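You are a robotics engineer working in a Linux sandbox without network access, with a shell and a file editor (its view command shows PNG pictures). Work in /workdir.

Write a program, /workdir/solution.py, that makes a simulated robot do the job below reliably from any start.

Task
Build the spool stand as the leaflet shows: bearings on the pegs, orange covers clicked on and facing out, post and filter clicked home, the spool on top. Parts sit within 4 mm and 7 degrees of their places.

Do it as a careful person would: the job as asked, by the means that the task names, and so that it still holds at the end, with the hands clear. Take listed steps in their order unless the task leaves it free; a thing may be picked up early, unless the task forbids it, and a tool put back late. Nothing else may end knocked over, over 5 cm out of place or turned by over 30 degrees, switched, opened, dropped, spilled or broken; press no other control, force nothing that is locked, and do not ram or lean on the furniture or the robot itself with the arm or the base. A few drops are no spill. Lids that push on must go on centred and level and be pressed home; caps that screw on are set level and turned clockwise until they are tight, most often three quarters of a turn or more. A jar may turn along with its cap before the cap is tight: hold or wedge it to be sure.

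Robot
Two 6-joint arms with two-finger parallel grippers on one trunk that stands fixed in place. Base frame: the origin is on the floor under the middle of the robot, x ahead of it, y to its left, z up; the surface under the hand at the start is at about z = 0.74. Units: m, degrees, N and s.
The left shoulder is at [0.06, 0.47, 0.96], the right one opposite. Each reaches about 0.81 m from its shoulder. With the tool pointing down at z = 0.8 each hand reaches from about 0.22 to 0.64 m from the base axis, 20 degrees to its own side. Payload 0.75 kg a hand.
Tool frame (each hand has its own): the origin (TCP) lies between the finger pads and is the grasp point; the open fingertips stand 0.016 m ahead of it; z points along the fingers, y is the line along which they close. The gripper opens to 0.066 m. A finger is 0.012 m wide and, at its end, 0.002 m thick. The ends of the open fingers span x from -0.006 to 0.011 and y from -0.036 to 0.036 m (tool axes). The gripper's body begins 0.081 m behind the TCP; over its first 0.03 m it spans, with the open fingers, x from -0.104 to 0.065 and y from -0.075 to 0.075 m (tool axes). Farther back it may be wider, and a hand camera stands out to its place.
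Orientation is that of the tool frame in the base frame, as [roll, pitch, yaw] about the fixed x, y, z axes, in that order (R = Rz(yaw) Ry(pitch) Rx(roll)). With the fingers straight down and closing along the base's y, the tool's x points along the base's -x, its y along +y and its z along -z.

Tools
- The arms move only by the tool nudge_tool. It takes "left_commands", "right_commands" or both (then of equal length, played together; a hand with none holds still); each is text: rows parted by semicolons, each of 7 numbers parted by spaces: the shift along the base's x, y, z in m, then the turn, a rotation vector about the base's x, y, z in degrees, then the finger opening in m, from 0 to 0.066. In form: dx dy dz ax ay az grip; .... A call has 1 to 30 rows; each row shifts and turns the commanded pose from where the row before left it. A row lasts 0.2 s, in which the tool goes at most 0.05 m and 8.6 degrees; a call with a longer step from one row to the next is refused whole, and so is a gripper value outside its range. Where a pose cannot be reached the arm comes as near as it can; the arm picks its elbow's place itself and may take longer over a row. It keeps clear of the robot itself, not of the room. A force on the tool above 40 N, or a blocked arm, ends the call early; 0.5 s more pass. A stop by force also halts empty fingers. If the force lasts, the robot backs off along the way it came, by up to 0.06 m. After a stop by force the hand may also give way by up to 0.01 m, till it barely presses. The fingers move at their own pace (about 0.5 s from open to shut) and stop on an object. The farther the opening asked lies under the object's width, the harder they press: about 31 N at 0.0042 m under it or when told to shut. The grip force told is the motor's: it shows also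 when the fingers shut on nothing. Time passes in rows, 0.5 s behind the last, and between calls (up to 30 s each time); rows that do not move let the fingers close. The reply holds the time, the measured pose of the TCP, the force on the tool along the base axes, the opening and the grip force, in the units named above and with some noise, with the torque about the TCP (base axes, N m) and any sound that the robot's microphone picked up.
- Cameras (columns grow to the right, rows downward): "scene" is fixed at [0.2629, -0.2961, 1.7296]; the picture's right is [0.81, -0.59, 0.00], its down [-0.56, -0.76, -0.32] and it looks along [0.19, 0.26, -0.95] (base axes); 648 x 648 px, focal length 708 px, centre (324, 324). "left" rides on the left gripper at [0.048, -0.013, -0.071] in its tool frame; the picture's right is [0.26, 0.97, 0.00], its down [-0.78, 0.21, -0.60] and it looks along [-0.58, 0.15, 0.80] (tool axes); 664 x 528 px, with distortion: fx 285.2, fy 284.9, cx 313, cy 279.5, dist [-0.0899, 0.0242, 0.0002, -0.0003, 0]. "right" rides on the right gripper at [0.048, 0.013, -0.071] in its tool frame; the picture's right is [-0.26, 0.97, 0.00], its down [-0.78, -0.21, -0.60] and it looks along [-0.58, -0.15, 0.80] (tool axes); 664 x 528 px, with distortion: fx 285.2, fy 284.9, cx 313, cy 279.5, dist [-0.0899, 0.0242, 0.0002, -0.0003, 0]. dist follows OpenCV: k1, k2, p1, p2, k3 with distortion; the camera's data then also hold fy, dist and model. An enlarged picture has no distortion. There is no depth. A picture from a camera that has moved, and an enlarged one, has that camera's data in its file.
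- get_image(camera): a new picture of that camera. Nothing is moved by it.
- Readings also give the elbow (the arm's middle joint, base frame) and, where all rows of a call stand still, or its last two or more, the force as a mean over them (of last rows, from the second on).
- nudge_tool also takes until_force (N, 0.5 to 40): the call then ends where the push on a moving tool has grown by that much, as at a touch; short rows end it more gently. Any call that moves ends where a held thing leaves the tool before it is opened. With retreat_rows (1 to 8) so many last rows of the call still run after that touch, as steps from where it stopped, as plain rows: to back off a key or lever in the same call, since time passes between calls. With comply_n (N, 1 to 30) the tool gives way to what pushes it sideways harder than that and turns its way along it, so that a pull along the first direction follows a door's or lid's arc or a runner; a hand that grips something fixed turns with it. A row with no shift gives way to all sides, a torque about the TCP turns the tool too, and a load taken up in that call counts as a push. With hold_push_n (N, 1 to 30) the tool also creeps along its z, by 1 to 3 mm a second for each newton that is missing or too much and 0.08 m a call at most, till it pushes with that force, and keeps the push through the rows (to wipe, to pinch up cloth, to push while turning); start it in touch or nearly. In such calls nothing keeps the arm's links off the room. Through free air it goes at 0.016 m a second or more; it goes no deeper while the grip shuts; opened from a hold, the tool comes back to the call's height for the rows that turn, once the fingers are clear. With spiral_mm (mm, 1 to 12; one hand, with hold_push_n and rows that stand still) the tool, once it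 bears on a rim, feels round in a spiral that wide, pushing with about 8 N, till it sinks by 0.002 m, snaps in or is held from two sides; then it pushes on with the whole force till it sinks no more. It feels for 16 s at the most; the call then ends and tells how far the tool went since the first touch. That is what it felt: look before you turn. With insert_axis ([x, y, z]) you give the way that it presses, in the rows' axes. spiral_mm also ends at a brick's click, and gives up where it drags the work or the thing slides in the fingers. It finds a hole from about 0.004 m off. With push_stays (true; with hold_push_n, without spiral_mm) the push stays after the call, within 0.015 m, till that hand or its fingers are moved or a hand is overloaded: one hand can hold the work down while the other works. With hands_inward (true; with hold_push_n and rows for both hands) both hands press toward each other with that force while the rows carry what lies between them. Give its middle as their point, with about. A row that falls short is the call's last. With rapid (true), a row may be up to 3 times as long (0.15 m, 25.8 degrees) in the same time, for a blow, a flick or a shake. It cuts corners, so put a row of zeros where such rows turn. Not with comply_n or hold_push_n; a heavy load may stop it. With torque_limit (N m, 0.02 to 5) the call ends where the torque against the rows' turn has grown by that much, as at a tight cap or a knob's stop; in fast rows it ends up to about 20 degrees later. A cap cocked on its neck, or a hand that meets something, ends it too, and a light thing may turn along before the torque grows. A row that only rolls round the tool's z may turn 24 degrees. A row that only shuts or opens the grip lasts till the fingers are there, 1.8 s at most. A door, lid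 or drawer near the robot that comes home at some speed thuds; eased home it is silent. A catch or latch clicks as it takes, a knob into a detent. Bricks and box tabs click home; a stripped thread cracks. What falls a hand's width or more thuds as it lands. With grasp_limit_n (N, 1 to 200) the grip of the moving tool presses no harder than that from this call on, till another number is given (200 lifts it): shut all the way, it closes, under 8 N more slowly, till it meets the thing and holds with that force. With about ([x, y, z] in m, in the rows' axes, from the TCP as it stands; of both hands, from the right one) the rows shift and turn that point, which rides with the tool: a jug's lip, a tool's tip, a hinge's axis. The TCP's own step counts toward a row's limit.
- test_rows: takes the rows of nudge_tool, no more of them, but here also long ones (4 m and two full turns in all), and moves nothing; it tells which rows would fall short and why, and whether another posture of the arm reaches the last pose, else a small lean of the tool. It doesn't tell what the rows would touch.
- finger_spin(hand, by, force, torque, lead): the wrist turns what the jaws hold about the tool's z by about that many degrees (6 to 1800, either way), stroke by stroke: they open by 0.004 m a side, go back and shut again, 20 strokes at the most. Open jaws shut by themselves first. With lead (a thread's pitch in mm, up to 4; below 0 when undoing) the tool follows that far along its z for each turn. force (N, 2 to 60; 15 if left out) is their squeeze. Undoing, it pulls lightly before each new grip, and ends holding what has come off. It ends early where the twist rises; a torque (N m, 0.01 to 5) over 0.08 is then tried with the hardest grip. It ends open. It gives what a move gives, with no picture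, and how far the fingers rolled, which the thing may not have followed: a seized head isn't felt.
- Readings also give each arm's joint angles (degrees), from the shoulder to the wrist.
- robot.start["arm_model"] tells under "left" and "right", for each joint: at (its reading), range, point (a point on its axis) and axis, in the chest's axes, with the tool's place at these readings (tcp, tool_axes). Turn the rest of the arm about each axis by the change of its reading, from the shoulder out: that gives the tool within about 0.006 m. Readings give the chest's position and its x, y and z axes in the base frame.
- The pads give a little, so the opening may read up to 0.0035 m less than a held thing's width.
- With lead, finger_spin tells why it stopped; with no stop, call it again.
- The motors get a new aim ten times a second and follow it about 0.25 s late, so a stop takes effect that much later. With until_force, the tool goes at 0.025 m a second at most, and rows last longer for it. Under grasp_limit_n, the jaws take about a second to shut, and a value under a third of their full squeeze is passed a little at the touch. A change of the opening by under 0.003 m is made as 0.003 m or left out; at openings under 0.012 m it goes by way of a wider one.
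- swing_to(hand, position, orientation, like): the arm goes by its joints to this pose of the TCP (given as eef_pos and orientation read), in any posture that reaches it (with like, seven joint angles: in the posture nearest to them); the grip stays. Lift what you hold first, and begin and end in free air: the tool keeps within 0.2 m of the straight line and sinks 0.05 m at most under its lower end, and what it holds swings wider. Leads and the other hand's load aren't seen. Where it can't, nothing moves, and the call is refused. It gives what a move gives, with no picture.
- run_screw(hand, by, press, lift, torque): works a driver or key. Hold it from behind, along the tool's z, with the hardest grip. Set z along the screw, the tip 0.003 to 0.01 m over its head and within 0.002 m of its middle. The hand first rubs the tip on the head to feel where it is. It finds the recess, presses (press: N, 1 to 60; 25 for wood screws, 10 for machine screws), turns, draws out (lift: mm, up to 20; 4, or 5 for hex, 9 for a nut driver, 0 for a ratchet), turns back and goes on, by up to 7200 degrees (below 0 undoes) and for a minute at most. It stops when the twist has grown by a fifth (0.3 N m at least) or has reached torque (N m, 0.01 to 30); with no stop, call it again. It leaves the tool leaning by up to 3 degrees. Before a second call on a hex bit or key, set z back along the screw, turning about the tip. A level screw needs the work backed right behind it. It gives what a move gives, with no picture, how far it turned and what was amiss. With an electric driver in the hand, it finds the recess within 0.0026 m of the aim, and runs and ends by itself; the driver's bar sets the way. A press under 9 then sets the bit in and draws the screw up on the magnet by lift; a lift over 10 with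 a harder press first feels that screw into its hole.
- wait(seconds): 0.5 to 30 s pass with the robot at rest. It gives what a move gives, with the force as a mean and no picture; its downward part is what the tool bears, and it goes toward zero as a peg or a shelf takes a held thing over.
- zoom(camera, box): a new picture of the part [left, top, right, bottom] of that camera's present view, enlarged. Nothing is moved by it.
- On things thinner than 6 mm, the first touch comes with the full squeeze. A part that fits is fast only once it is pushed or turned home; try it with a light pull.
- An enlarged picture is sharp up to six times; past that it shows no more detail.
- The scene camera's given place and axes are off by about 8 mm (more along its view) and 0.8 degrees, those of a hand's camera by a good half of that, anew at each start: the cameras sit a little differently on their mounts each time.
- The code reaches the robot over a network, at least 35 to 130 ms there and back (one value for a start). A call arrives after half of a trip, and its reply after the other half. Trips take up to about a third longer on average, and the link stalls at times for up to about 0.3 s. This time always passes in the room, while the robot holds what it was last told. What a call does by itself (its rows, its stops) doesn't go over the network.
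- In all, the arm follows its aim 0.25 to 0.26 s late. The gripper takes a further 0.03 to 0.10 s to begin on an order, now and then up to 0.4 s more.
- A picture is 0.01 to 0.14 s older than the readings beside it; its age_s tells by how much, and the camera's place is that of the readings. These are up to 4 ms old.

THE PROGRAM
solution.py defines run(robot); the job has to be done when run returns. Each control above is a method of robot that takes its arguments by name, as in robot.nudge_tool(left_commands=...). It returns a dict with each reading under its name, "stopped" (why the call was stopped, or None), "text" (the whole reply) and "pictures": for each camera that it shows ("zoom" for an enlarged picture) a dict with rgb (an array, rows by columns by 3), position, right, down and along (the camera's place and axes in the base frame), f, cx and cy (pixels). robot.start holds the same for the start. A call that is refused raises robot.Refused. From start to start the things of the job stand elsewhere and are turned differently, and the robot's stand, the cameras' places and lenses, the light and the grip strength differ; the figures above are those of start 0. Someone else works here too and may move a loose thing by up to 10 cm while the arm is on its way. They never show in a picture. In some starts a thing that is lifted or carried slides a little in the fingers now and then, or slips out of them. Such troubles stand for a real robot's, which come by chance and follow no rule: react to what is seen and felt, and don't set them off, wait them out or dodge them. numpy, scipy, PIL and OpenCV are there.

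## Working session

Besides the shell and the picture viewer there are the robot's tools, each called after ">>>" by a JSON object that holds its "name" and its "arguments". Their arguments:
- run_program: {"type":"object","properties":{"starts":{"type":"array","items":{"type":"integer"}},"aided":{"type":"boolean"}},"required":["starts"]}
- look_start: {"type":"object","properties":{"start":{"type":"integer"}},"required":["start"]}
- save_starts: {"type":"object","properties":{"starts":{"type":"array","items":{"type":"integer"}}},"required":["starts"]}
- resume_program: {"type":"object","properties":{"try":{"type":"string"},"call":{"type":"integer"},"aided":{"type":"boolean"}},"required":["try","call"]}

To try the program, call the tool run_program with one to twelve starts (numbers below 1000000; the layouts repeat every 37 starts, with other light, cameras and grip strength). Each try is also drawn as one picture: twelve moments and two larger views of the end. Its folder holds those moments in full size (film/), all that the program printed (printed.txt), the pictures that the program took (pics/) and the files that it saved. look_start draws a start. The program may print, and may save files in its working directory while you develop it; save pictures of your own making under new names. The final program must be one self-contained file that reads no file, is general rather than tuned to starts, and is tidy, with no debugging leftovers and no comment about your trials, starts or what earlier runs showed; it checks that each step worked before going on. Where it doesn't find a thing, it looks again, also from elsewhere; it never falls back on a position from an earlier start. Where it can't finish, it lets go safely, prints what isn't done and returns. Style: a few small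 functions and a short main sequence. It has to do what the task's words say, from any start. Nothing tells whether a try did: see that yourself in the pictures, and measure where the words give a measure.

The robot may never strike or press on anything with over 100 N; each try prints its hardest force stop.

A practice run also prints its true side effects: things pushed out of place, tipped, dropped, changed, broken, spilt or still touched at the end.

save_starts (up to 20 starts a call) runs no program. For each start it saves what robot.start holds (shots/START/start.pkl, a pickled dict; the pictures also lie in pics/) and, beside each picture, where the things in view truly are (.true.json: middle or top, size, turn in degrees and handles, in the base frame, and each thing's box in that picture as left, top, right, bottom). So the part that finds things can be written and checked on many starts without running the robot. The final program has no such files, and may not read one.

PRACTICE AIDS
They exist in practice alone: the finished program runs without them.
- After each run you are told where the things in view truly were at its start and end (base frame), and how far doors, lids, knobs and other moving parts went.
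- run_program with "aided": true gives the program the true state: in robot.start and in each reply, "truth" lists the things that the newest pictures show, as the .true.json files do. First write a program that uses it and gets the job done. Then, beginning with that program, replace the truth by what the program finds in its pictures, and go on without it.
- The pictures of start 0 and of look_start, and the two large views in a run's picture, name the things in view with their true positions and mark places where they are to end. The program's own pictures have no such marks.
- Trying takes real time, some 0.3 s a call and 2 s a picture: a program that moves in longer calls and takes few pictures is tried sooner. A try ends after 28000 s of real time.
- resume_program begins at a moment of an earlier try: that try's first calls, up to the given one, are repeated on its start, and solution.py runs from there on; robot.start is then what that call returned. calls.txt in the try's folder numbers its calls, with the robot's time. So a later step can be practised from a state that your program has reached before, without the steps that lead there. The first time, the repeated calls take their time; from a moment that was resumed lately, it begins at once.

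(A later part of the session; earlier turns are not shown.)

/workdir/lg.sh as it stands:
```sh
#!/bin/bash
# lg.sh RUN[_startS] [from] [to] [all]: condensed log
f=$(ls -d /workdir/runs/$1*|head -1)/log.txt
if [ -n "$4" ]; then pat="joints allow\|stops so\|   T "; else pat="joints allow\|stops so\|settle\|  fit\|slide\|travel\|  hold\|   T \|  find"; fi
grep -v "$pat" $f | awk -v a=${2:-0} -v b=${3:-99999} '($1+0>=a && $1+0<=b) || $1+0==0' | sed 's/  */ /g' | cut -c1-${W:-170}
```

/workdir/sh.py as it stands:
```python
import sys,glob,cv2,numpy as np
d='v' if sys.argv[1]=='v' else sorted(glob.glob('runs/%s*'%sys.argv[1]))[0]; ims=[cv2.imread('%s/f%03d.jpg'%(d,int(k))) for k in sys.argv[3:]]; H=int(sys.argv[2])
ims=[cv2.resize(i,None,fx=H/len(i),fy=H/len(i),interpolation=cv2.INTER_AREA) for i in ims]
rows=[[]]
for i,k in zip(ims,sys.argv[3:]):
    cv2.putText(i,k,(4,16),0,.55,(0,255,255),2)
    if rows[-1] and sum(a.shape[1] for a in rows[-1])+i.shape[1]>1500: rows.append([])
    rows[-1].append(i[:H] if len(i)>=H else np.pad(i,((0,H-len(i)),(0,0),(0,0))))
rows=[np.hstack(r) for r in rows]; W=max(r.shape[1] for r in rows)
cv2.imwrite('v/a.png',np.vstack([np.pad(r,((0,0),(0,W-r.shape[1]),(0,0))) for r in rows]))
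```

```bash
cd /workdir && python3 sh.py 029_start5 400 70 71 72 73; W=190 ./lg.sh 029_start5 700 830 all | grep -v "  hold\|travel" | cut -c1-170 | head -120
```

```text
 702 206 settle left False miss [ 0.7 0.7 0.4 -0.6 0.5 -0.9] F [-6.1 4. 0.7]
 703 206 grip left 0 20.8 F [-4.8 3.8 0.6]
 704 206 grip right 34 33.7 F [11.5 7.9 -6.8]
 705 206 slide right [411.7 -15.5 907.5] miss [ 3.5 -1.1 1.3 0.1 -0.1 -0.2] F [12.8 9.5 -6.1]
 707 206 fit f153 bea 0.95
 707 206 hold left at [ 3.5 -13.2 -5.9] z [-0.2 0.8 0.5] y [-1. -0.3 0. ] w 22 tw 0
 707 206 route bearing 2.3 -1 at [ 3.5 -13.2 -5.9] z [-0.2 0.8 0.5] y [-1. -0.3 0. ] w 22 tw 0 => None
 709 207 fit f154 bas 0.97 fra 0.93 fra 0.93 bea 0.12 cov 0.59 bea 0.69 bea 0.88 bas[-4. 1.4 0. -0. -0. -0.1] fra[-0.1 0.3 0.9 2.5 -0.3 -0.2] fra[ 0.1 0.3 1.1 2.3 0.4 -0.
 711 207 slide left [422. -93.1 801.4] miss [ 2.2 1. -0.6 -0.2 -0.1 -0.1] F [-10.8 16. 2.6]
 712 208 fit f155 bas 0.92 fra 0.90 fra 0.96 bea 0.09 bea 0.20 cov 0.85 bea 0.75 fra[0.1 0.3 0.8 2.7 0. 0.2] fra[ 0.2 0.6 1.2 2.2 0. -0.1] R[-0.3 -0.2 4.8 0.4 0.2 -0.3]
 714 209 fit f156 bas 0.94 fra 0.94 fra 0.97 cov 0.92 bea 0.96 bea 0.45 bea 0.14 bea 0.70 fin 0.94 bas[ 1.9 0.1 0. -0. -0. 0.1] fra[-0.3 -0.9 -0.4 2.6 0.1 0. ] fra[ 0.4 -
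 714 209 MISS [-2.9 -0.2 20.2 -0.5 0.2 -0.4] tilt 92 92
 715 209 slide left [422.1 -95.6 801. ] miss [-1. 0.5 -1.4 -0.1 0.4 -0. ] F [-10.7 15. 4.2]
 716 209 settle left True miss [-0.2 0.1 -0.8 -0.1 0.1 -0.1] F [-0.9 2.6 0.3]
 718 209 fit f157 bas 0.93 fra 0.95 fra 0.96 cov 0.89 bea 0.95 bea 0.45 bea 0.14 bea 0.68 fin 0.93 fra[-0.5 -0.8 -0.3 2.7 0. 0.1] fra[ 0.5 -0.9 2.8 2.3 0.3 0.2]
 718 209 MISS [ 0.1 -0.8 16.7 -0.4 -0. 0.1] tilt 92 92
 720 209 settle left False miss [-0.9 0.3 0.3 -0.1 0.4 -0.2] F [-4.3 6.1 -0.7]
 722 210 fit f158 bas 0.93 fra 0.95 fra 0.95 cov 0.90 bea 0.96 bea 0.41 bea 0.14 bea 0.68 fin 0.93 fra[-0.5 -0.8 -0.3 2.8 0. 0.1] fra[ 0.6 -0.9 2.8 2.3 0.3 0.2]
 722 210 MISS [ 0.9 0.2 15. 0. -0.2 0.4] tilt 92 92
 724 210 settle left False miss [-0.4 2.4 0.4 -0. 0. -0.3] F [-1.2 3.3 -0.3]
 726 211 fit f159 bas 0.93 fra 0.94 fra 0.96 cov 0.88 bea 0.94 bea 0.41 bea 0.14 bea 0.74 fin 0.93 fra[-0.5 -0.9 -0.3 2.8 0. 0.1] fra[ 0.5 -0.9 2.7 2.3 0.3 0.2]
 726 211 MISS [ 0.1 0.5 14.8 -0.1 -0.3 0. ] tilt 92 92
 728 211 settle left False miss [0.3 3. 0.3 0.1 0.1 0.3] F [ 0. 0.3 -0.5]
 730 212 fit f160 bas 0.93 fra 0.94 fra 0.96 cov 0.92 bea 0.96 bea 0.45 bea 0.14 bea 0.74 fin 0.94 fra[-0.5 -0.9 -0.3 2.8 0.1 0. ] fra[ 0.6 -0.9 2.7 2.2 0.3 0.2]
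 730 212 MISS [-0.6 0.5 15.1 0. 0.3 0.1] tilt 92 92
 732 212 settle left False miss [ 0.2 2.5 0.5 -0.2 0.1 0.2] F [ 0.7 -0.4 0.6]
 734 213 fit f161 bas 0.93 fra 0.94 fra 0.97 cov 0.92 bea 0.96 bea 0.41 bea 0.14 bea 0.74 fin 0.93 fra[-0.5 -0.9 -0.4 2.8 0.1 0. ] fra[ 0.6 -1. 2.8 2.3 0.3 0.2]
 734 213 MISS [-0.6 0.5 15.1 0.1 0.2 0.1] tilt 92 92
 736 213 settle left False miss [ 0.5 2.7 0.4 -0. 0.1 0.2] F [-7.3 10.3 0.4]
 738 214 fit f162 bas 0.94 fra 0.94 fra 0.97 cov 0.93 bea 0.96 bea 0.41 bea 0.14 bea 0.74 fin 0.94 fra[-0.5 -1. -0.3 2.8 0.1 -0. ] fra[ 0.6 -1. 2.7 2.2 0.3 0.2]
 738 214 MISS [-0.8 0.5 15.2 0. 0.3 0.1] tilt 92 92
 740 214 settle left False miss [ 0.4 2.6 0.4 -0. 0.1 0.3] F [-6.3 9.9 -0.5]
 742 215 fit f163 bas 0.95 fra 0.94 fra 0.96 cov 0.93 bea 0.95 bea 0.41 bea 0.14 bea 0.74 fin 0.94 fra[-0.5 -0.9 -0.3 2.8 0.1 0. ] fra[ 0.6 -1. 2.7 2.2 0.3 0.2]
 742 215 MISS [-0.8 0.5 15.2 0. 0.3 0. ] tilt 92 92
 744 215 settle left False miss [ 0.1 2.3 0.4 -0.1 0. 0.1] F [-3.6 5.7 0.1]
 746 216 fit f164 bas 0.95 fra 0.94 fra 0.97 cov 0.92 bea 0.94 bea 0.41 bea 0.14 bea 0.70 fin 0.91 fra[-0.4 -0.9 -0.3 2.8 0.1 0. ] fra[ 0.6 -0.9 2.7 2.2 0.3 0.1]
 746 216 MISS [-0.2 0.5 15. -0.1 0.2 -0.1] tilt 92 92
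 748 216 settle left False miss [-0.7 1.2 1.7 0.1 -0.2 -0.2] F [-8.1 10.8 -0.1]
 750 217 fit f165 bas 0.95 fra 0.94 fra 0.97 cov 0.91 bea 0.97 bea 0.45 bea 0.14 bea 0.75 fin 0.92 fra[-0.5 -1. -0.4 2.8 0.1 0. ] fra[ 0.6 -1. 2.6 2. 0.3 0.1]
 750 217 MISS [ 0.2 1.9 13.9 0.4 -0.2 0.1] tilt 92 92
 756 217 settle left False miss [-0.7 1.6 1.2 0.1 0.3 -0.1] F [-6.1 10. 0.5]
 758 218 fit f166 bas 0.95 fra 0.94 fra 0.98 cov 0.89 bea 0.96 bea 0.45 bea 0.14 bea 0.75 fin 0.94 fra[-0.5 -0.9 -0.3 2.8 0.1 0. ] fra[ 0.6 -1. 2.7 2.1 0.3 0.2]
 758 218 MISS [ 0.2 1.2 15.5 -0.4 -0.1 0.3] tilt 92 92
 760 218 settle left False miss [ 1.1 -0.2 1.7 -0.4 -0.2 -0.2] F [ 5.7 -7.2 0.7]
 762 219 fit f167 bas 0.93 fra 0.95 fra 0.87 cov 0.93 bea 0.96 bea 0.45 bea 0.14 bea 0.75 fin 0.94 fra[-0.5 -1.4 -0.8 2.7 0.1 0. ] fra[ 0.6 -1.6 2. 0.1 0.4 0.2]
 762 219 MISS [-1.2 1. 13.9 2.7 -0.2 -0.2] tilt 93 90
 764 219 settle left False miss [-0. 1.9 1. -2.8 -0.5 -0.6] F [-1.1 1.7 0.3]
 766 220 fit f168 bas 0.93 fra 0.94 fra 0.87 cov 0.93 bea 0.95 bea 0.41 bea 0.14 bea 0.75 fin 0.94 fra[-0.6 -1.3 -0.9 2.7 0.1 0. ] fra[ 0.6 -1.7 1.9 -0. 0.4 0.2]
 766 220 MISS [-0.3 1. 13.6 2.9 -0.6 -0.1] tilt 93 90
 768 220 settle left False miss [-0. 2.5 1. -2.9 -0.5 -0.6] F [-0.7 0.9 0.6]
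 770 221 fit f169 bas 0.93 fra 0.94 fra 0.88 cov 0.93 bea 0.95 bea 0.41 bea 0.14 bea 0.75 fin 0.94 fra[-0.6 -1.3 -0.8 2.7 0.1 0. ] fra[ 0.6 -1.7 1.9 -0. 0.4 0.2]
 770 221 MISS [-0.3 1. 13.6 3. -0.6 -0.1] tilt 93 90
 772 221 settle left False miss [-0. 2.5 1. -3. -0.5 -0.6] F [-6.2 8.4 0.4]
 774 222 fit f170 bas 0.93 fra 0.94 fra 0.89 cov 0.93 bea 0.95 bea 0.45 bea 0.14 bea 0.76 fin 0.94 fra[-0.6 -1.3 -0.8 2.7 0.1 0.1] fra[ 0.6 -1.7 1.9 -0.1 0.4 0.2]
 774 222 MISS [-0.3 1. 13.6 3. -0.6 -0.1] tilt 93 90
 776 222 settle left False miss [ 0.7 1.9 2.6 -3. -0.7 -0.6] F [-8.9 14.6 0. ]
 778 223 fit f171 bas 0.92 fra 0.93 fra 0.92 cov 0.94 bea 0.96 bea 0.45 bea 0.14 bea 0.76 fin 0.93 fra[-0.5 -2. -1.7 2.7 -0. 0.1] fra[ 0.2 -2.1 1.7 -2.8 0.2 0.7]
 778 223 MISS [-0.2 0.8 13.9 5.8 -0.6 -0.9] tilt 93 87
 780 223 settle left False miss [-0.2 2.5 1.2 -5.5 -1.8 -1. ] F [-4.3 4.6 -0.4]
 782 224 fit f172 bas 0.93 fra 0.95 fra 0.92 cov 0.94 bea 0.96 bea 0.45 bea 0.12 bea 0.76 fin 0.93 fra[-0.5 -2. -1.8 2.6 -0. 0.1] fra[ 0.1 -1.9 1.9 -2.4 0.1 1.2]
 782 224 MISS [-0. 0.7 13.7 5.4 -1.1 -1.5] tilt 93 88
 784 224 settle left False miss [-0.6 2.4 0.9 -5.3 -1.9 -0.8] F [-1.7 2.1 -0.3]
 786 225 fit f173 bas 0.93 fra 0.95 fra 0.92 cov 0.94 bea 0.95 bea 0.45 bea 0.14 bea 0.76 fin 0.93 fra[-0.5 -1.9 -1.8 2.6 -0. 0.1] fra[ 0.2 -1.9 1.9 -2.5 0.1 1.2]
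 786 225 MISS [ 0.1 0.8 13.8 5.5 -0.8 -1.2] tilt 93 87
 788 225 settle left False miss [-0.3 2.3 0.9 -5.3 -1.9 -0.8] F [ 2. -3.1 0.1]
 790 225 fit f174 bas 0.93 fra 0.94 fra 0.92 cov 0.94 bea 0.96 bea 0.45 bea 0.14 bea 0.76 fin 0.93 fra[-0.5 -2. -1.8 2.6 -0. 0.1] fra[ 0.1 -1.9 1.9 -2.5 0.1 1.2]
 790 225 MISS [ 0.1 0.8 13.8 5.5 -0.8 -1.3] tilt 93 87
 792 225 settle left False miss [-0.4 2.4 0.9 -5.3 -2. -0.7] F [ 2.7 -4.2 0. ]
 794 226 fit f175 bas 0.92 fra 0.95 fra 0.93 cov 0.94 bea 0.96 bea 0.45 bea 0.14 bea 0.76 fin 0.93 fra[-0.5 -1.9 -1.8 2.6 -0. 0.1] fra[ 0.1 -1.8 1.8 -2.5 0.2 1.3]
 794 226 MISS [ 0.1 0.7 13.8 5.5 -0.8 -1.3] tilt 93 87
 796 226 settle left False miss [-0.4 2.4 0.8 -5.3 -2.1 -0.8] F [-2.5 1.9 -0.3]
 798 227 fit f176 bas 0.92 fra 0.95 fra 0.90 cov 0.94 bea 0.96 bea 0.50 bea 0.14 bea 0.76 fin 0.93 fra[-0.5 -1.9 -1.8 2.6 -0. 0.1] fra[ 0.1 -1.8 1.9 -2.4 0.2 1.4]
 798 227 MISS [ 0.1 0.7 13.8 5.4 -0.8 -1.4] tilt 93 88
 800 227 settle left False miss [-0.6 2.6 0.7 -5.3 -1.9 -0.5] F [-3.2 3.1 0.8]
 802 228 fit f177 bas 0.93 fra 0.94 fra 0.92 cov 0.94 bea 0.96 bea 0.50 bea 0.14 bea 0.76 fin 0.94 fra[-0.6 -1.8 -1.6 2.6 0.1 -0. ] fra[ 0.3 -1.8 1.8 -2.3 0.4 1.4] bea[ 0
 802 228 MISS [ 0.2 0.8 13.5 6.6 -0.5 -0.8] tilt 94 88
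 804 228 settle left False miss [-0.7 2.2 1.1 -6.5 -1.6 -1. ] F [-2.7 5.4 -0.4]
 806 229 fit f178 bas 0.92 fra 0.94 fra 0.92 cov 0.94 bea 0.96 bea 0.50 bea 0.14 bea 0.76 fin 0.94 fra[-0.6 -1.9 -1.8 2.6 0.1 -0.1] fra[ 0.3 -1.8 1.7 -2.7 0.4 1.5]
 806 229 MISS [ 0.3 0.7 13.6 7.1 -1.1 -0.8] tilt 94 87
 808 229 settle left False miss [ 0.5 1.1 2.1 -4.9 -0.5 -1.2] F [-0.2 0.2 0.4]
 810 230 fit f179 bas 0.91 fra 0.93 fra 0.94 cov 0.94 bea 0.96 bea 0.45 bea 0.14 bea 0.76 fin 0.94 fra[-0.6 -1.4 -1.3 2.6 -0. 0.1] fra[-0.5 -0.5 1.3 -2.8 0.2 3. ]
 810 230 MISS [-0.1 -0. 11.9 4.9 -1.3 -1.6] tilt 92 87
 812 230 settle left False miss [-0. 2.1 1.2 -4.8 -1.8 -0.5] F [-3.1 5.1 1.1]
 812 230 TROUBLE the bearing does not go in < start_in < g
 813 230 slide left [423.9 -94.7 806.4] miss [-1.2 -2.5 0. -0.5 0. 0.2] F [-11.8 19. 1.3]
 814 230 grip right 66 65.7 F [-0.4 -0.1 4.1]
 815 230 grip right 66 65.7 F [ 0.2 -0.3 3.7]
 816 230 slide right [ 422.3 -354.9 966.3] miss [ 1.5 -0.4 0.9 -0.3 0.1 -0.6] F [ 0.8 1. -7.7]
 817 230 grip left 0 20.5 F [-12.2 19.2 1.3]
 818 230 slide left [422.8 -97.3 846.4] miss [-0. 1.3 -4.2 0.4 0.2 0. ] F [ 0.1 -1.5 -1.6]
 819 230 fit f180 bea 0.95
 819 230 hold left at [ 3.5 13.2 5.8] z [-0.2 -0.8 -0.5] y [-1. 0.3 -0. ] w 22 tw 0
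 822 230 > heard: thud
 822 230 > stopped in row 11 (left hand): the held thing left the tool; the commanded pose is now the measured one
 822 230 TROUBLE the left arm was stopped: stopped in row 11 (left hand): the held thing left the tool; the commanded pose is now the measured one < send < send
 823 230 grip right 66 65.7 F [-0.4 -0.8 -0.5]
 824 230 grip right 66 65.7 F [-0.1 -0.9 0.2]
 825 230 slide right [ 288.5 -400.1 1084.1] miss [ 0.4 -0.4 -9.9 -0.5 1.8 -0.1] F [-5.9 -1. -6.3]
 826 230 TROUBLE the bearing has slipped in the left hand < send < send
 828 230 snap f181
 828 230 dev stop
```

View /workdir/v/a.png

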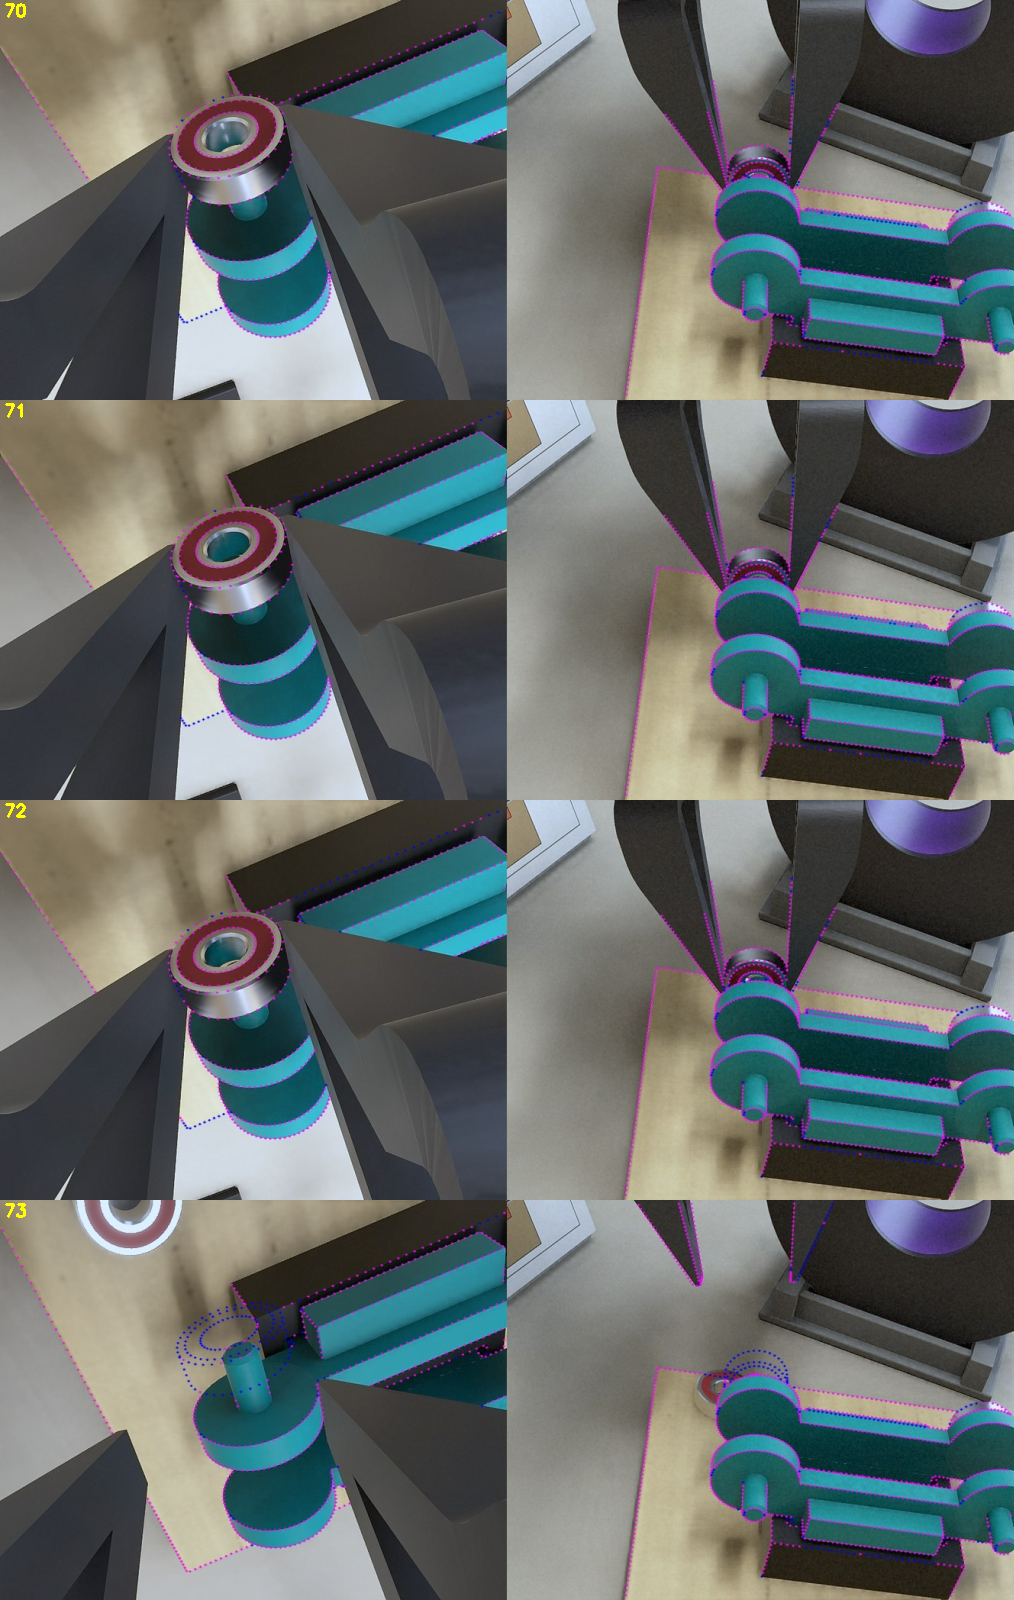

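```bash
cd /workdir && python3 sh.py 029_start5 520 158 164 175; for d in runs/029_*; do echo "== $d"; grep -h "MISS\|DONE\|grip.* 0 \|TROUBLE" $d/log.txt | sed 's/  */ /g;s/\[ /[/' | awk '/MISS/{gsub(/\[/,"");s=s" "$6"("sprintf("%.1f",sqrt($4*$4+$5*$5))")";next} /grip/{s=s" g"$6;next} /DONE/{if($5=="bearing")print $4":"s; s="";next} /TROUBLE/{s=s" T"}'; done
```

```text
== runs/029_start0
2: g20.7 g20.7 19.6(0.2) 16.6(0.8) 15.9(0.6) 13.1(0.2) 12.1(0.3) 11.9(0.1) 12.(0.1) g19.7 g14.8 g13.4
3: g20.7 g20.9 18.7(0.1) 16.5(0.7) 15.2(0.2) 14.2(0.6) 12.9(1.1) 12.1(0.3) 12.(0.4) 12.2(0.4) g19.6 g13.3
5: g20.9 g20.9 19.5(2.5) 17.6(1.0) 16.7(0.3) 16.3(0.3) 14.3(0.9) 12.7(1.2) 12.6(1.4) 12.1(1.1) 12.2(1.2) 11.9(0.8) g19.6 g14.8 g13.4
6: g20.4 g20.7 18.4(1.5) 15.4(0.1) 13.4(1.5) 13.1(4.1) 14.7(1.8) 13.9(0.4) 12.7(1.2) 12.2(0.7) 12.2(0.8) 12.1(0.7) g19.7 g15.0 g13.4
== runs/029_start13
2: g20.9 g20.7 19.3(2.3) 16.6(0.4) 13.5(1.7) 14.(0.6) 13.2(0.4) 12.3(0.6) 12.1(0.8) 12.(0.8) g19.6 g15.6 g13.4
3: g20.7 g20.9 20.(3.0) 17.8(1.8) 14.7(0.3) 14.5(1.0) 13.7(1.4) 12.1(0.3) 12.1(0.3) 12.1(0.3) g19.6 g15.8 g13.2
5: g20.7 19.9(2.1) 16.6(1.3) 14.5(0.7) 13.7(0.4) 12.2(0.4) 12.2(0.4) 12.2(0.4) g19.6 g13.9 g13.2
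6: g20.5 g20.5 20.3(1.3) 16.8(0.7) 14.6(0.6) 12.9(0.5) 10.4(3.4) 16.1(2.5) 13.5(0.2) 12.4(1.5) 11.8(2.2) 13.5(3.6) 16.8(2.0) 14.4(0.6) 12.5(0.6) 10.4(2.6) 13.4(5.4) 16.4(0.4) 14.(0.7) 12.8(0.6) 12.1(0.4) 11.8(0.6) 11.8(0.8) g19.6 g16.5 g13.4
== runs/029_start2
2: g21.0 g21.0 19.5(2.6) 15.7(1.1) 14.8(1.9) 13.9(0.5) 13.(1.2) 12.6(0.7) 12.1(0.4) 12.1(0.4) 12.2(0.4) g19.6 g17.9 g13.7
3: g20.7 g20.7 18.(1.1) 16.3(1.1) 14.6(0.4) 12.4(0.5) 12.2(0.7) 12.(0.9) 12.1(0.7) g19.6 g17.4 g15.7 g13.7
5: g20.4 g20.7 20.3(2.0) 17.1(0.9) 16.4(1.3) 14.5(0.6) 12.6(0.5) 13.4(1.8) 12.7(0.7) 12.3(0.4) 12.1(0.2) 12.1(0.1) g19.6 g17.4 g15.7 g13.7
6: g20.7 g21.0 20.7(0.4) 17.5(0.8) 13.8(2.9) 14.(1.4) 12.4(0.8) 12.3(0.4) 12.4(0.4) 12.3(0.4) 12.4(0.4) 12.3(0.4) g19.6 g17.1 g14.8 g13.7
== runs/029_start5
2: g20.5 g20.5 17.3(3.3) 17.2(0.8) 14.4(0.2) 12.1(0.4) 12.1(0.4) 12.1(0.4) g19.5 g16.2 g13.9 g13.2
3: g20.8 g20.8 16.2(1.8) 13.3(0.4) 12.2(0.2) 12.4(1.0) T g20.8 g20.8 18.5(2.3) 15.9(1.4) 14.4(0.1) 12.6(0.6) 12.3(1.2) 13.3(4.8) 16.1(1.0) 13.8(0.5) 12.6(0.9) 12.5(1.1) 12.9(1.1) 12.8(1.1) 12.1(0.8) 12.1(0.8) 11.9(1.2) g19.5 g15.2 g13.5
5: g20.5 g20.5 21.7(2.0) 16.8(3.0) 17.1(0.8) 15.(0.4) 12.9(0.7) 12.(0.4) 11.9(0.3) 12.1(0.4) g19.5 g16.2 g20.1 g14.2 g13.5
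== runs/029_start7
== runs/029_start9
2: g20.9 g20.9 21.(0.5) 15.9(0.6) 12.8(0.6) 11.9(0.3) 11.8(0.4) 11.8(0.5) g19.8 g16.9 g15.4 g13.3
3: g20.7 g20.7 19.1(3.7) 17.7(0.7) 14.5(0.7) 12.7(0.4) 12.5(0.9) 12.3(0.6) 12.2(0.6) 12.2(0.6) g19.6 g16.0 g13.1
5: g20.7 g20.9 22.2(4.5) 17.5(0.8) 14.7(0.6) 12.4(0.4) 12.2(0.7) 11.9(0.4) 12.(0.6) g19.8 g16.9 g13.1
6: g20.5 g20.9 20.8(1.9) 16.5(0.7) 13.7(0.3) 13.4(0.3) 12.3(0.8) 12.5(1.4) 11.8(1.0) 11.9(0.6) 11.9(0.6) g19.6 g15.8 g13.5
```

View /workdir/v/a.png

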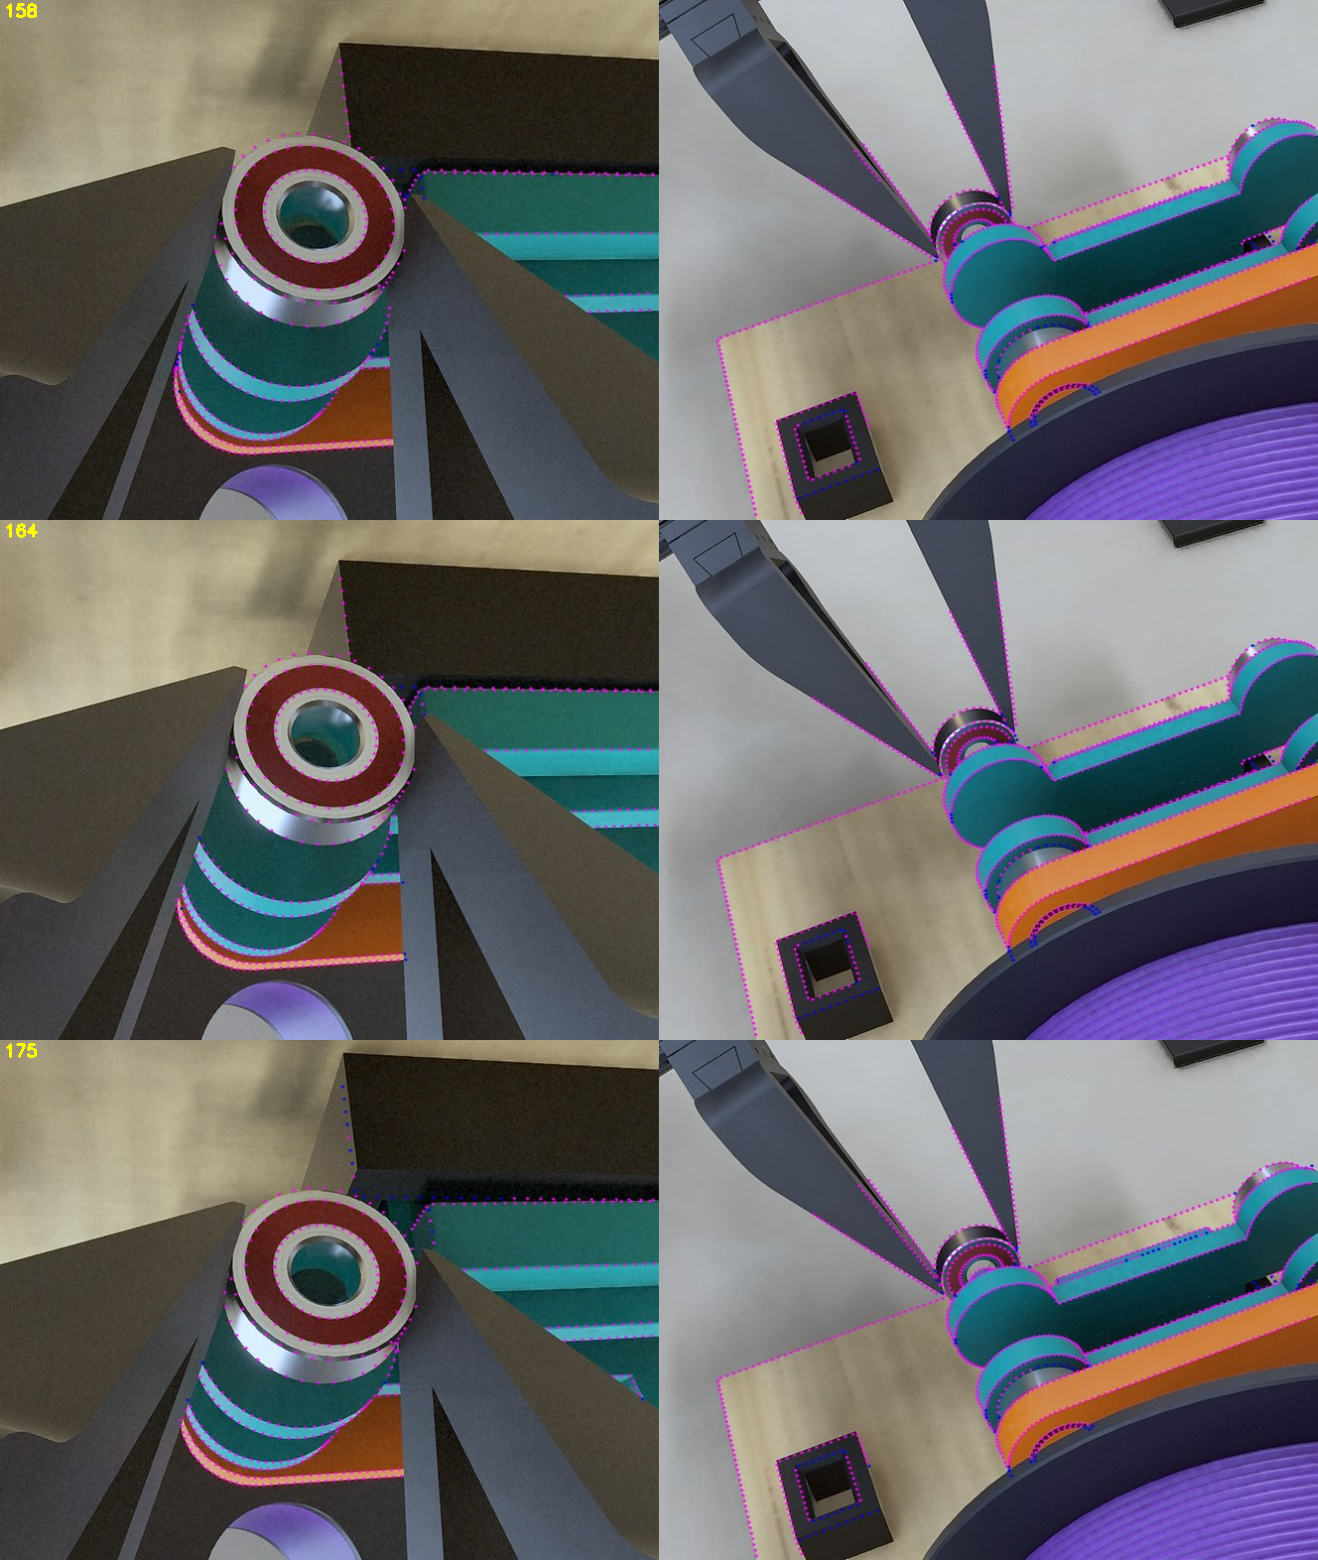

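```bash
cd /workdir && W=190 ./lg.sh 029_start13 115 200 all | grep -v "  hold\|travel" | cut -c1-180 | head -70; tail -n 8 runs/029_start13/log.txt | cut -c1-200
```

```text
 116 68 settle left False miss [ 0.4 1.1 -0.2 0.4 -0.1 0.2] F [ 0.5 0.5 -1. ]
 117 68 grip left 0 14.3 F [ 5.4 -2.1 -0.5]
 118 68 grip right 40 39.6 F [-2.1 -1. 0.4]
 119 68 slide right [429.2 -22.7 908.7] miss [ 1.4 -1.6 -3.2 -0. 0.4 -0.4] F [15. 10.6 -4.5]
 122 69 fit f027 fra 0.94
 122 69 hold left at [-4.5 7.6 7.7] z [ 0.5 -0.9 0. ] y [ 0. -0. -1.] w 15 tw 0
 122 69 route frame 2.0 -1 at [-4.5 7.6 7.7] z [ 0.5 -0.9 0. ] y [ 0. -0. -1.] w 15 tw 0 => None
 124 69 fit f028 bas 0.93 fra 0.90 fra 0.74 L[-1.1 0.1 -1.6 0.3 -0.4 -0.2]
 126 69 slide left [403.7 -90.1 821.8] miss [ 1.7 1.1 0.7 -0.1 -0.1 0. ] F [ 2. -2.8 3.8]
 127 70 fit f029 bas 0.90 fra 0.73 fra[ 0.1 -0.1 0.3 -3.3 -1. -0.2] R[ 3.3 1.2 -0. -0.2 -0.2 0. ]
 129 70 fit f030 bas 0.92 fra 0.79 fra 0.83 fin 0.83
 129 70 MISS [ 2. 0.6 25.1 0.1 -0.3 0. ] tilt 90 0
 130 70 slide left [403.7 -89.7 818.7] miss [ 1. 0.2 0.3 0.1 -0.3 0. ] F [ 1.8 -1.4 3.8]
 131 70 settle left True miss [ 0.7 0.3 -0.6 0.1 -0.1 -0.1] F [-5. 5.8 0. ]
 133 71 fit f031 bas 0.88 fra 0.80 fra 0.84 fin 0.85
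 133 71 MISS [ 0.3 0.5 20.3 0.2 -0.1 -0.1] tilt 90 0
 135 71 settle left False miss [ 1.3 -1.2 1.7 -0.3 -0.2 0.3] F [ 5. -7.4 0.5]
 137 72 fit f032 bas 0.92 fra 0.80 fra 0.83 fin 0.89 fra[ 0. 0.2 0. -0.8 -0. -0.3]
 137 72 MISS [ 1.2 -1.2 19.7 -0.3 -0.2 0.3] tilt 90 0
 143 72 settle left False miss [-0. 0.6 -1.3 0.5 -0.1 -0.3] F [-7.9 9. -0.1]
 145 73 fit f033 bas 0.93 fra 0.81 fra 0.84 fin 0.89 fra[ 0. 0.2 -0. -0.9 0.1 -0.3]
 145 73 MISS [ 0.2 0.4 17.2 0.5 -0.2 -0.3] tilt 90 0
 147 73 settle left False miss [ 0.9 -0.9 2. -0. -0.2 -0. ] F [-2.2 3.5 3. ]
 149 73 fit f034 bas 0.87 fra 0.83 fra 0.85 fin 0.88 fra[-0.1 0.3 0. -0.9 -0. -0.3]
 149 73 MISS [ 0.8 -1.1 16.5 -0. -0.2 -0. ] tilt 90 0
 151 73 settle left False miss [ 0.8 -0.7 2. 0.1 -0.1 0. ] F [-5.4 7. 2.6]
 153 74 fit f035 bas 0.88 fra 0.82 fra 0.87 fin 0.85 fra[ 0. 0.2 0. -1. 0.1 -0.3]
 153 74 MISS [ 0.8 -0.7 15.9 0.1 -0.2 0. ] tilt 90 0
 155 74 settle left False miss [ 0.4 -1.1 1.7 0.1 -0.3 0.1] F [-4.6 5.3 4.3]
 157 75 fit f036 bas 0.91 fra 0.82 fra 0.84 fin 0.83 fra[-0.1 0.2 0.3 -0.9 -0. -0.6]
 157 75 MISS [ 0.6 -1. 15.4 0.1 -0.1 0. ] tilt 90 0
 159 75 settle left False miss [ 0.5 -1. 2. 0.1 -0.1 -0. ] F [-3.9 7. 3.8]
 161 75 fit f037 bas 0.75 fra 0.83 fra 0.87 fin 0.86 fra[ 0. 0.2 -0. -1. 0.1 -0.3]
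 161 75 MISS [ 0.2 -1.1 14.6 0.2 -0.1 0. ] tilt 90 0
 163 75 settle left False miss [ 0.4 -1.1 2.4 0.2 -0.2 -0. ] F [ 4.2 -3.3 7. ]
 165 76 fit f038 bas 0.94 fra 0.82 fra 0.86 fin 0.83 fra[-0. 0.2 -0. -1. 0. -0.2]
 165 76 MISS [ 0.2 -1. 14.6 0.1 -0.2 -0.1] tilt 90 0
 166 76 slide left [404. -89.9 805.1] miss [ 0.7 -0.8 6.3 -0.7 0.2 0.3] F [ 3.7 -3.1 12.9]
 167 76 slide left [404. -89.9 795.6] miss [ 2.2 -2.5 15.5 -0.9 -0. 0.4] F [-13.2 20.3 16.1]
 168 76 slide left [406.1 -92.4 811.2] miss [ 0.2 -0.5 -0.1 -0.2 -0.1 -0.1] F [ 5.8 -6.3 0. ]
 169 76 grip left 23.3 23.1 F [-0.8 2.5 -0.3]
 170 76 slide left [406. -69. 849.2] miss [ 0.6 0.7 -4.1 0.1 0.2 0.1] F [ 13.2 -17.5 -5. ]
 172 77 fit f039 bas 0.83 fra 0.76 fra 0.44 fin 0.95 bas[ 1.4 -2.9 -0. -0. -0. -0.2] fra[ 1.1 -1.7 2.3 1.3 -0.3 0.1]
 172 77 MISS [-0.1 -4.3 11.9 -1.2 -1.4 -0.1] tilt 91 0
 172 77 TROUBLE the frame has not stayed in its seat < check_seated < mount
 173 77 grip left 23.3 23.1 F [ 14. -17.6 -5.7]
 174 77 grip left 23.3 23.1 F [ 14.1 -17.5 -4.8]
 175 77 slide left [405.9 -44.1 883.7] miss [ 0. 1.2 -1. -0.1 -0. -0. ] F [ 11.9 -15.5 -3.9]
 176 77 grip right 66 65.6 F [0.8 0.6 3.6]
 177 77 grip right 66 65.6 F [-0.1 -0.2 3. ]
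 178 77 slide right [ 408.6 -412.6 1039. ] miss [ 0. -0.3 0.6 0.1 0.2 -0.1] F [-7.7 5.1 1.1]
 198 88 offsets [-0. 0.4 -0.9 0.4 -0.8 -1. ] [-0. 0.2 -0.3 -1.6 0. 0.5]
 198 90 SURVEY base[ 425. -119. 759.] choc[ 444. -351. 750.] spoo[ 444. -351. 817.] leaf[ 788. -189. 873.] rack[591. 152. 746.] fram[402. -99. 791.] cove[443. 213. 744.] cove[384. 
 198 91 route frame 1.6 1 at [-3.6 5. 7.6] z [-0. -1. 0.] y [0. 0. 1.] w 15 tw 0 => None
 200 91 fit f040 fra 0.82 fra[ 2.7 -0.4 -0.1 0.1 0.1 0.6] R[-0.2 1.6 -9.4 1.6 1. 0.1]
1100   267    T frame cover [388. -95. 788.] 93.0 93 [0.774, 0.803]
1100   267    T frame cover [450. -91. 788.] 93.0 93 [0.774, 0.802]
1100   267    T guide post [ 424. -189.  790.] -177.0 0 [0.756, 0.824]
1100   267    T dust filter [ 424. -189.  831.] -177.0 0 [0.814, 0.848]
1100   267    T bearing rack [579. 155. 748.] -69.0 0 [0.74, 0.757]
1100   267    T post holder [ 279. -243.  749.] -72.0 0 [0.74, 0.759]
1100   267    T spool chock [ 440. -345.  750.] -99.0 0 [0.74, 0.76]
1100   267    T leaflet [ 776. -178.  873.] -87.0 0 [0.74, 1.005]
```

```bash
cd /workdir && python3 sh.py 029_start13 480 33 38 39; W=190 ./lg.sh 029_start13 198 260 | cut -c1-180 | head -40; W=190 ./lg.sh 029_start13 1085 1110 all| cut -c1-180 | head -40
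```

```text
 198 88 offsets [-0. 0.4 -0.9 0.4 -0.8 -1. ] [-0. 0.2 -0.3 -1.6 0. 0.5]
 198 90 SURVEY base[ 425. -119. 759.] choc[ 444. -351. 750.] spoo[ 444. -351. 817.] leaf[ 788. -189. 873.] rack[591. 152. 746.] fram[402. -99. 791.] cove[443. 213. 744.] cove[384. 
 198 91 route frame 1.6 1 at [-3.6 5. 7.6] z [-0. -1. 0.] y [0. 0. 1.] w 15 tw 0 => None
 209 91 grip right 0 14.3 F [-6.6 -5.8 -0.4]
 212 91 route frame 0.9 1 at [-3.8 4.4 7.7] z [-0. -1. -0.] y [-0. -0. 1.] w 15 tw 0 => None
 220 93 MISS [ 1.1 0.4 26.5 0.3 -0.6 -0.2] tilt 91 0
 225 94 MISS [ 0.1 -0.5 19.5 -0.1 -0.4 -0.1] tilt 90 0
 229 94 MISS [ 0. 0.3 17.3 0.1 -0.3 0.3] tilt 90 0
 233 95 MISS [-0.1 -0.3 14.4 -0. -0.5 -0.1] tilt 90 0
 236 96 MISS [-0.4 -0.4 12. -0.1 -0.4 -0. ] tilt 90 0
 240 96 grip right 23.3 23.3 F [4.3 4.9 0.9]
 243 96 MISS [ 0.2 0.2 0. 0.2 0.5 -0. ] tilt 89 0
 243 96 DONE 1 frame
 243 104 route bearing 5.9 -1 at [-0.5 -0.5 13.6] z [-0.2 -0.2 -1. ] y [ 0.7 -0.7 0. ] w 22 tw 0 => at [-9.5 9.5 2.6] z [ 0.7 -0.7 0.3] y [0.7 0.7 0. ] w 22 tw 0
 259 104 grip left 0 20.9 F [-5.1 2.8 4. ]
1085 264 fit f252 bas 0.95 pos 0.53 spo 0.84 fin 0.91 fra 0.47 fra 0.37 bea 0.83 cov 0.93 bea 0.74 cov 0.89 fin 0.78 fra[-0.3 0.1 1.4 3. -0.2 -0.1] fra[-0.1 0.3 1.3 1.8 -0. -0.3]
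1085 264 MISS [ 0.3 0. 4.8 -0.4 -0. -0.1] tilt 90 0
1087 264 settle right False miss [-0.1 0.2 -0.8 -0.5 0.2 -0. ] F [ 1.7 1.9 -1.8]
1089 265 fit f253 bas 0.95 pos 0.65 spo 0.80 fin 0.86 fra 0.42 fra 0.32 bea 0.80 cov 0.93 bea 0.74 cov 0.89 fin 0.76 fra[-0.3 0.2 1.5 3. -0.2 -0.1] fra[-0.1 0.3 1.2 1.6 -0. -0.4]
1089 265 MISS [ 0. 0.4 1.9 -0.4 0.3 -0.1] tilt 90 0
1091 265 settle right False miss [ 0.7 0.1 1.1 -0.5 0.3 -0.1] F [-4.7 -4.6 0.6]
1093 266 fit f254 bas 0.92 pos 0.77 spo 0.83 fin 0.75 fra 0.43 fra 0.35 bea 0.79 cov 0.93 bea 0.73 cov 0.89 fin 0.78 fra[-0.2 0.1 1.5 2.9 -0.1 0. ] fra[-0.1 0.3 1.2 1.8 -0.1 -0.4]
1093 266 MISS [ 0.5 0.1 0.5 -0.2 0.3 -0.1] tilt 90 0
1094 266 slide right [423.1 -93.2 923.1] miss [ 1. 0.2 -0.6 -0.2 0.3 -0.1] F [14.5 15.8 -0.4]
1095 266 slide right [423.1 -93.2 920.1] miss [ 0.9 0.1 2.3 0. 0.1 -0.1] F [14.4 14.6 2.6]
1096 266 slide right [423.9 -93. 922.3] miss [ 0. 0. 0. 0. -0.1 0. ] F [5.6 6.6 0.6]
1097 266 grip right 53 52.8 F [1.6 2.4 0.8]
1098 266 slide right [423.9 -92.5 967.3] miss [ 0.8 0. 1.3 0.1 -0.2 -0.1] F [ 0.1 0.6 -7.1]
1100 267 fit f255 bas 0.93 cov 0.90 pos 0.43 fil 0.02 spo 0.83 fin 0.88 fra 0.41 fra 0.34 bea 0.79 cov 0.93 bea 0.77 fin 0.73 fra[-0.1 0.1 1.6 2.9 -0.1 -0.1] fra[-0.3 0.4 1.4 2.1 -
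1100 267 MISS [ 0.5 -0. 0.2 -0. 0. -0. ] tilt 90 0
1100 267 DONE 10 spool
1100 267 TROUBLE the left arm has no free way < travel < g
```

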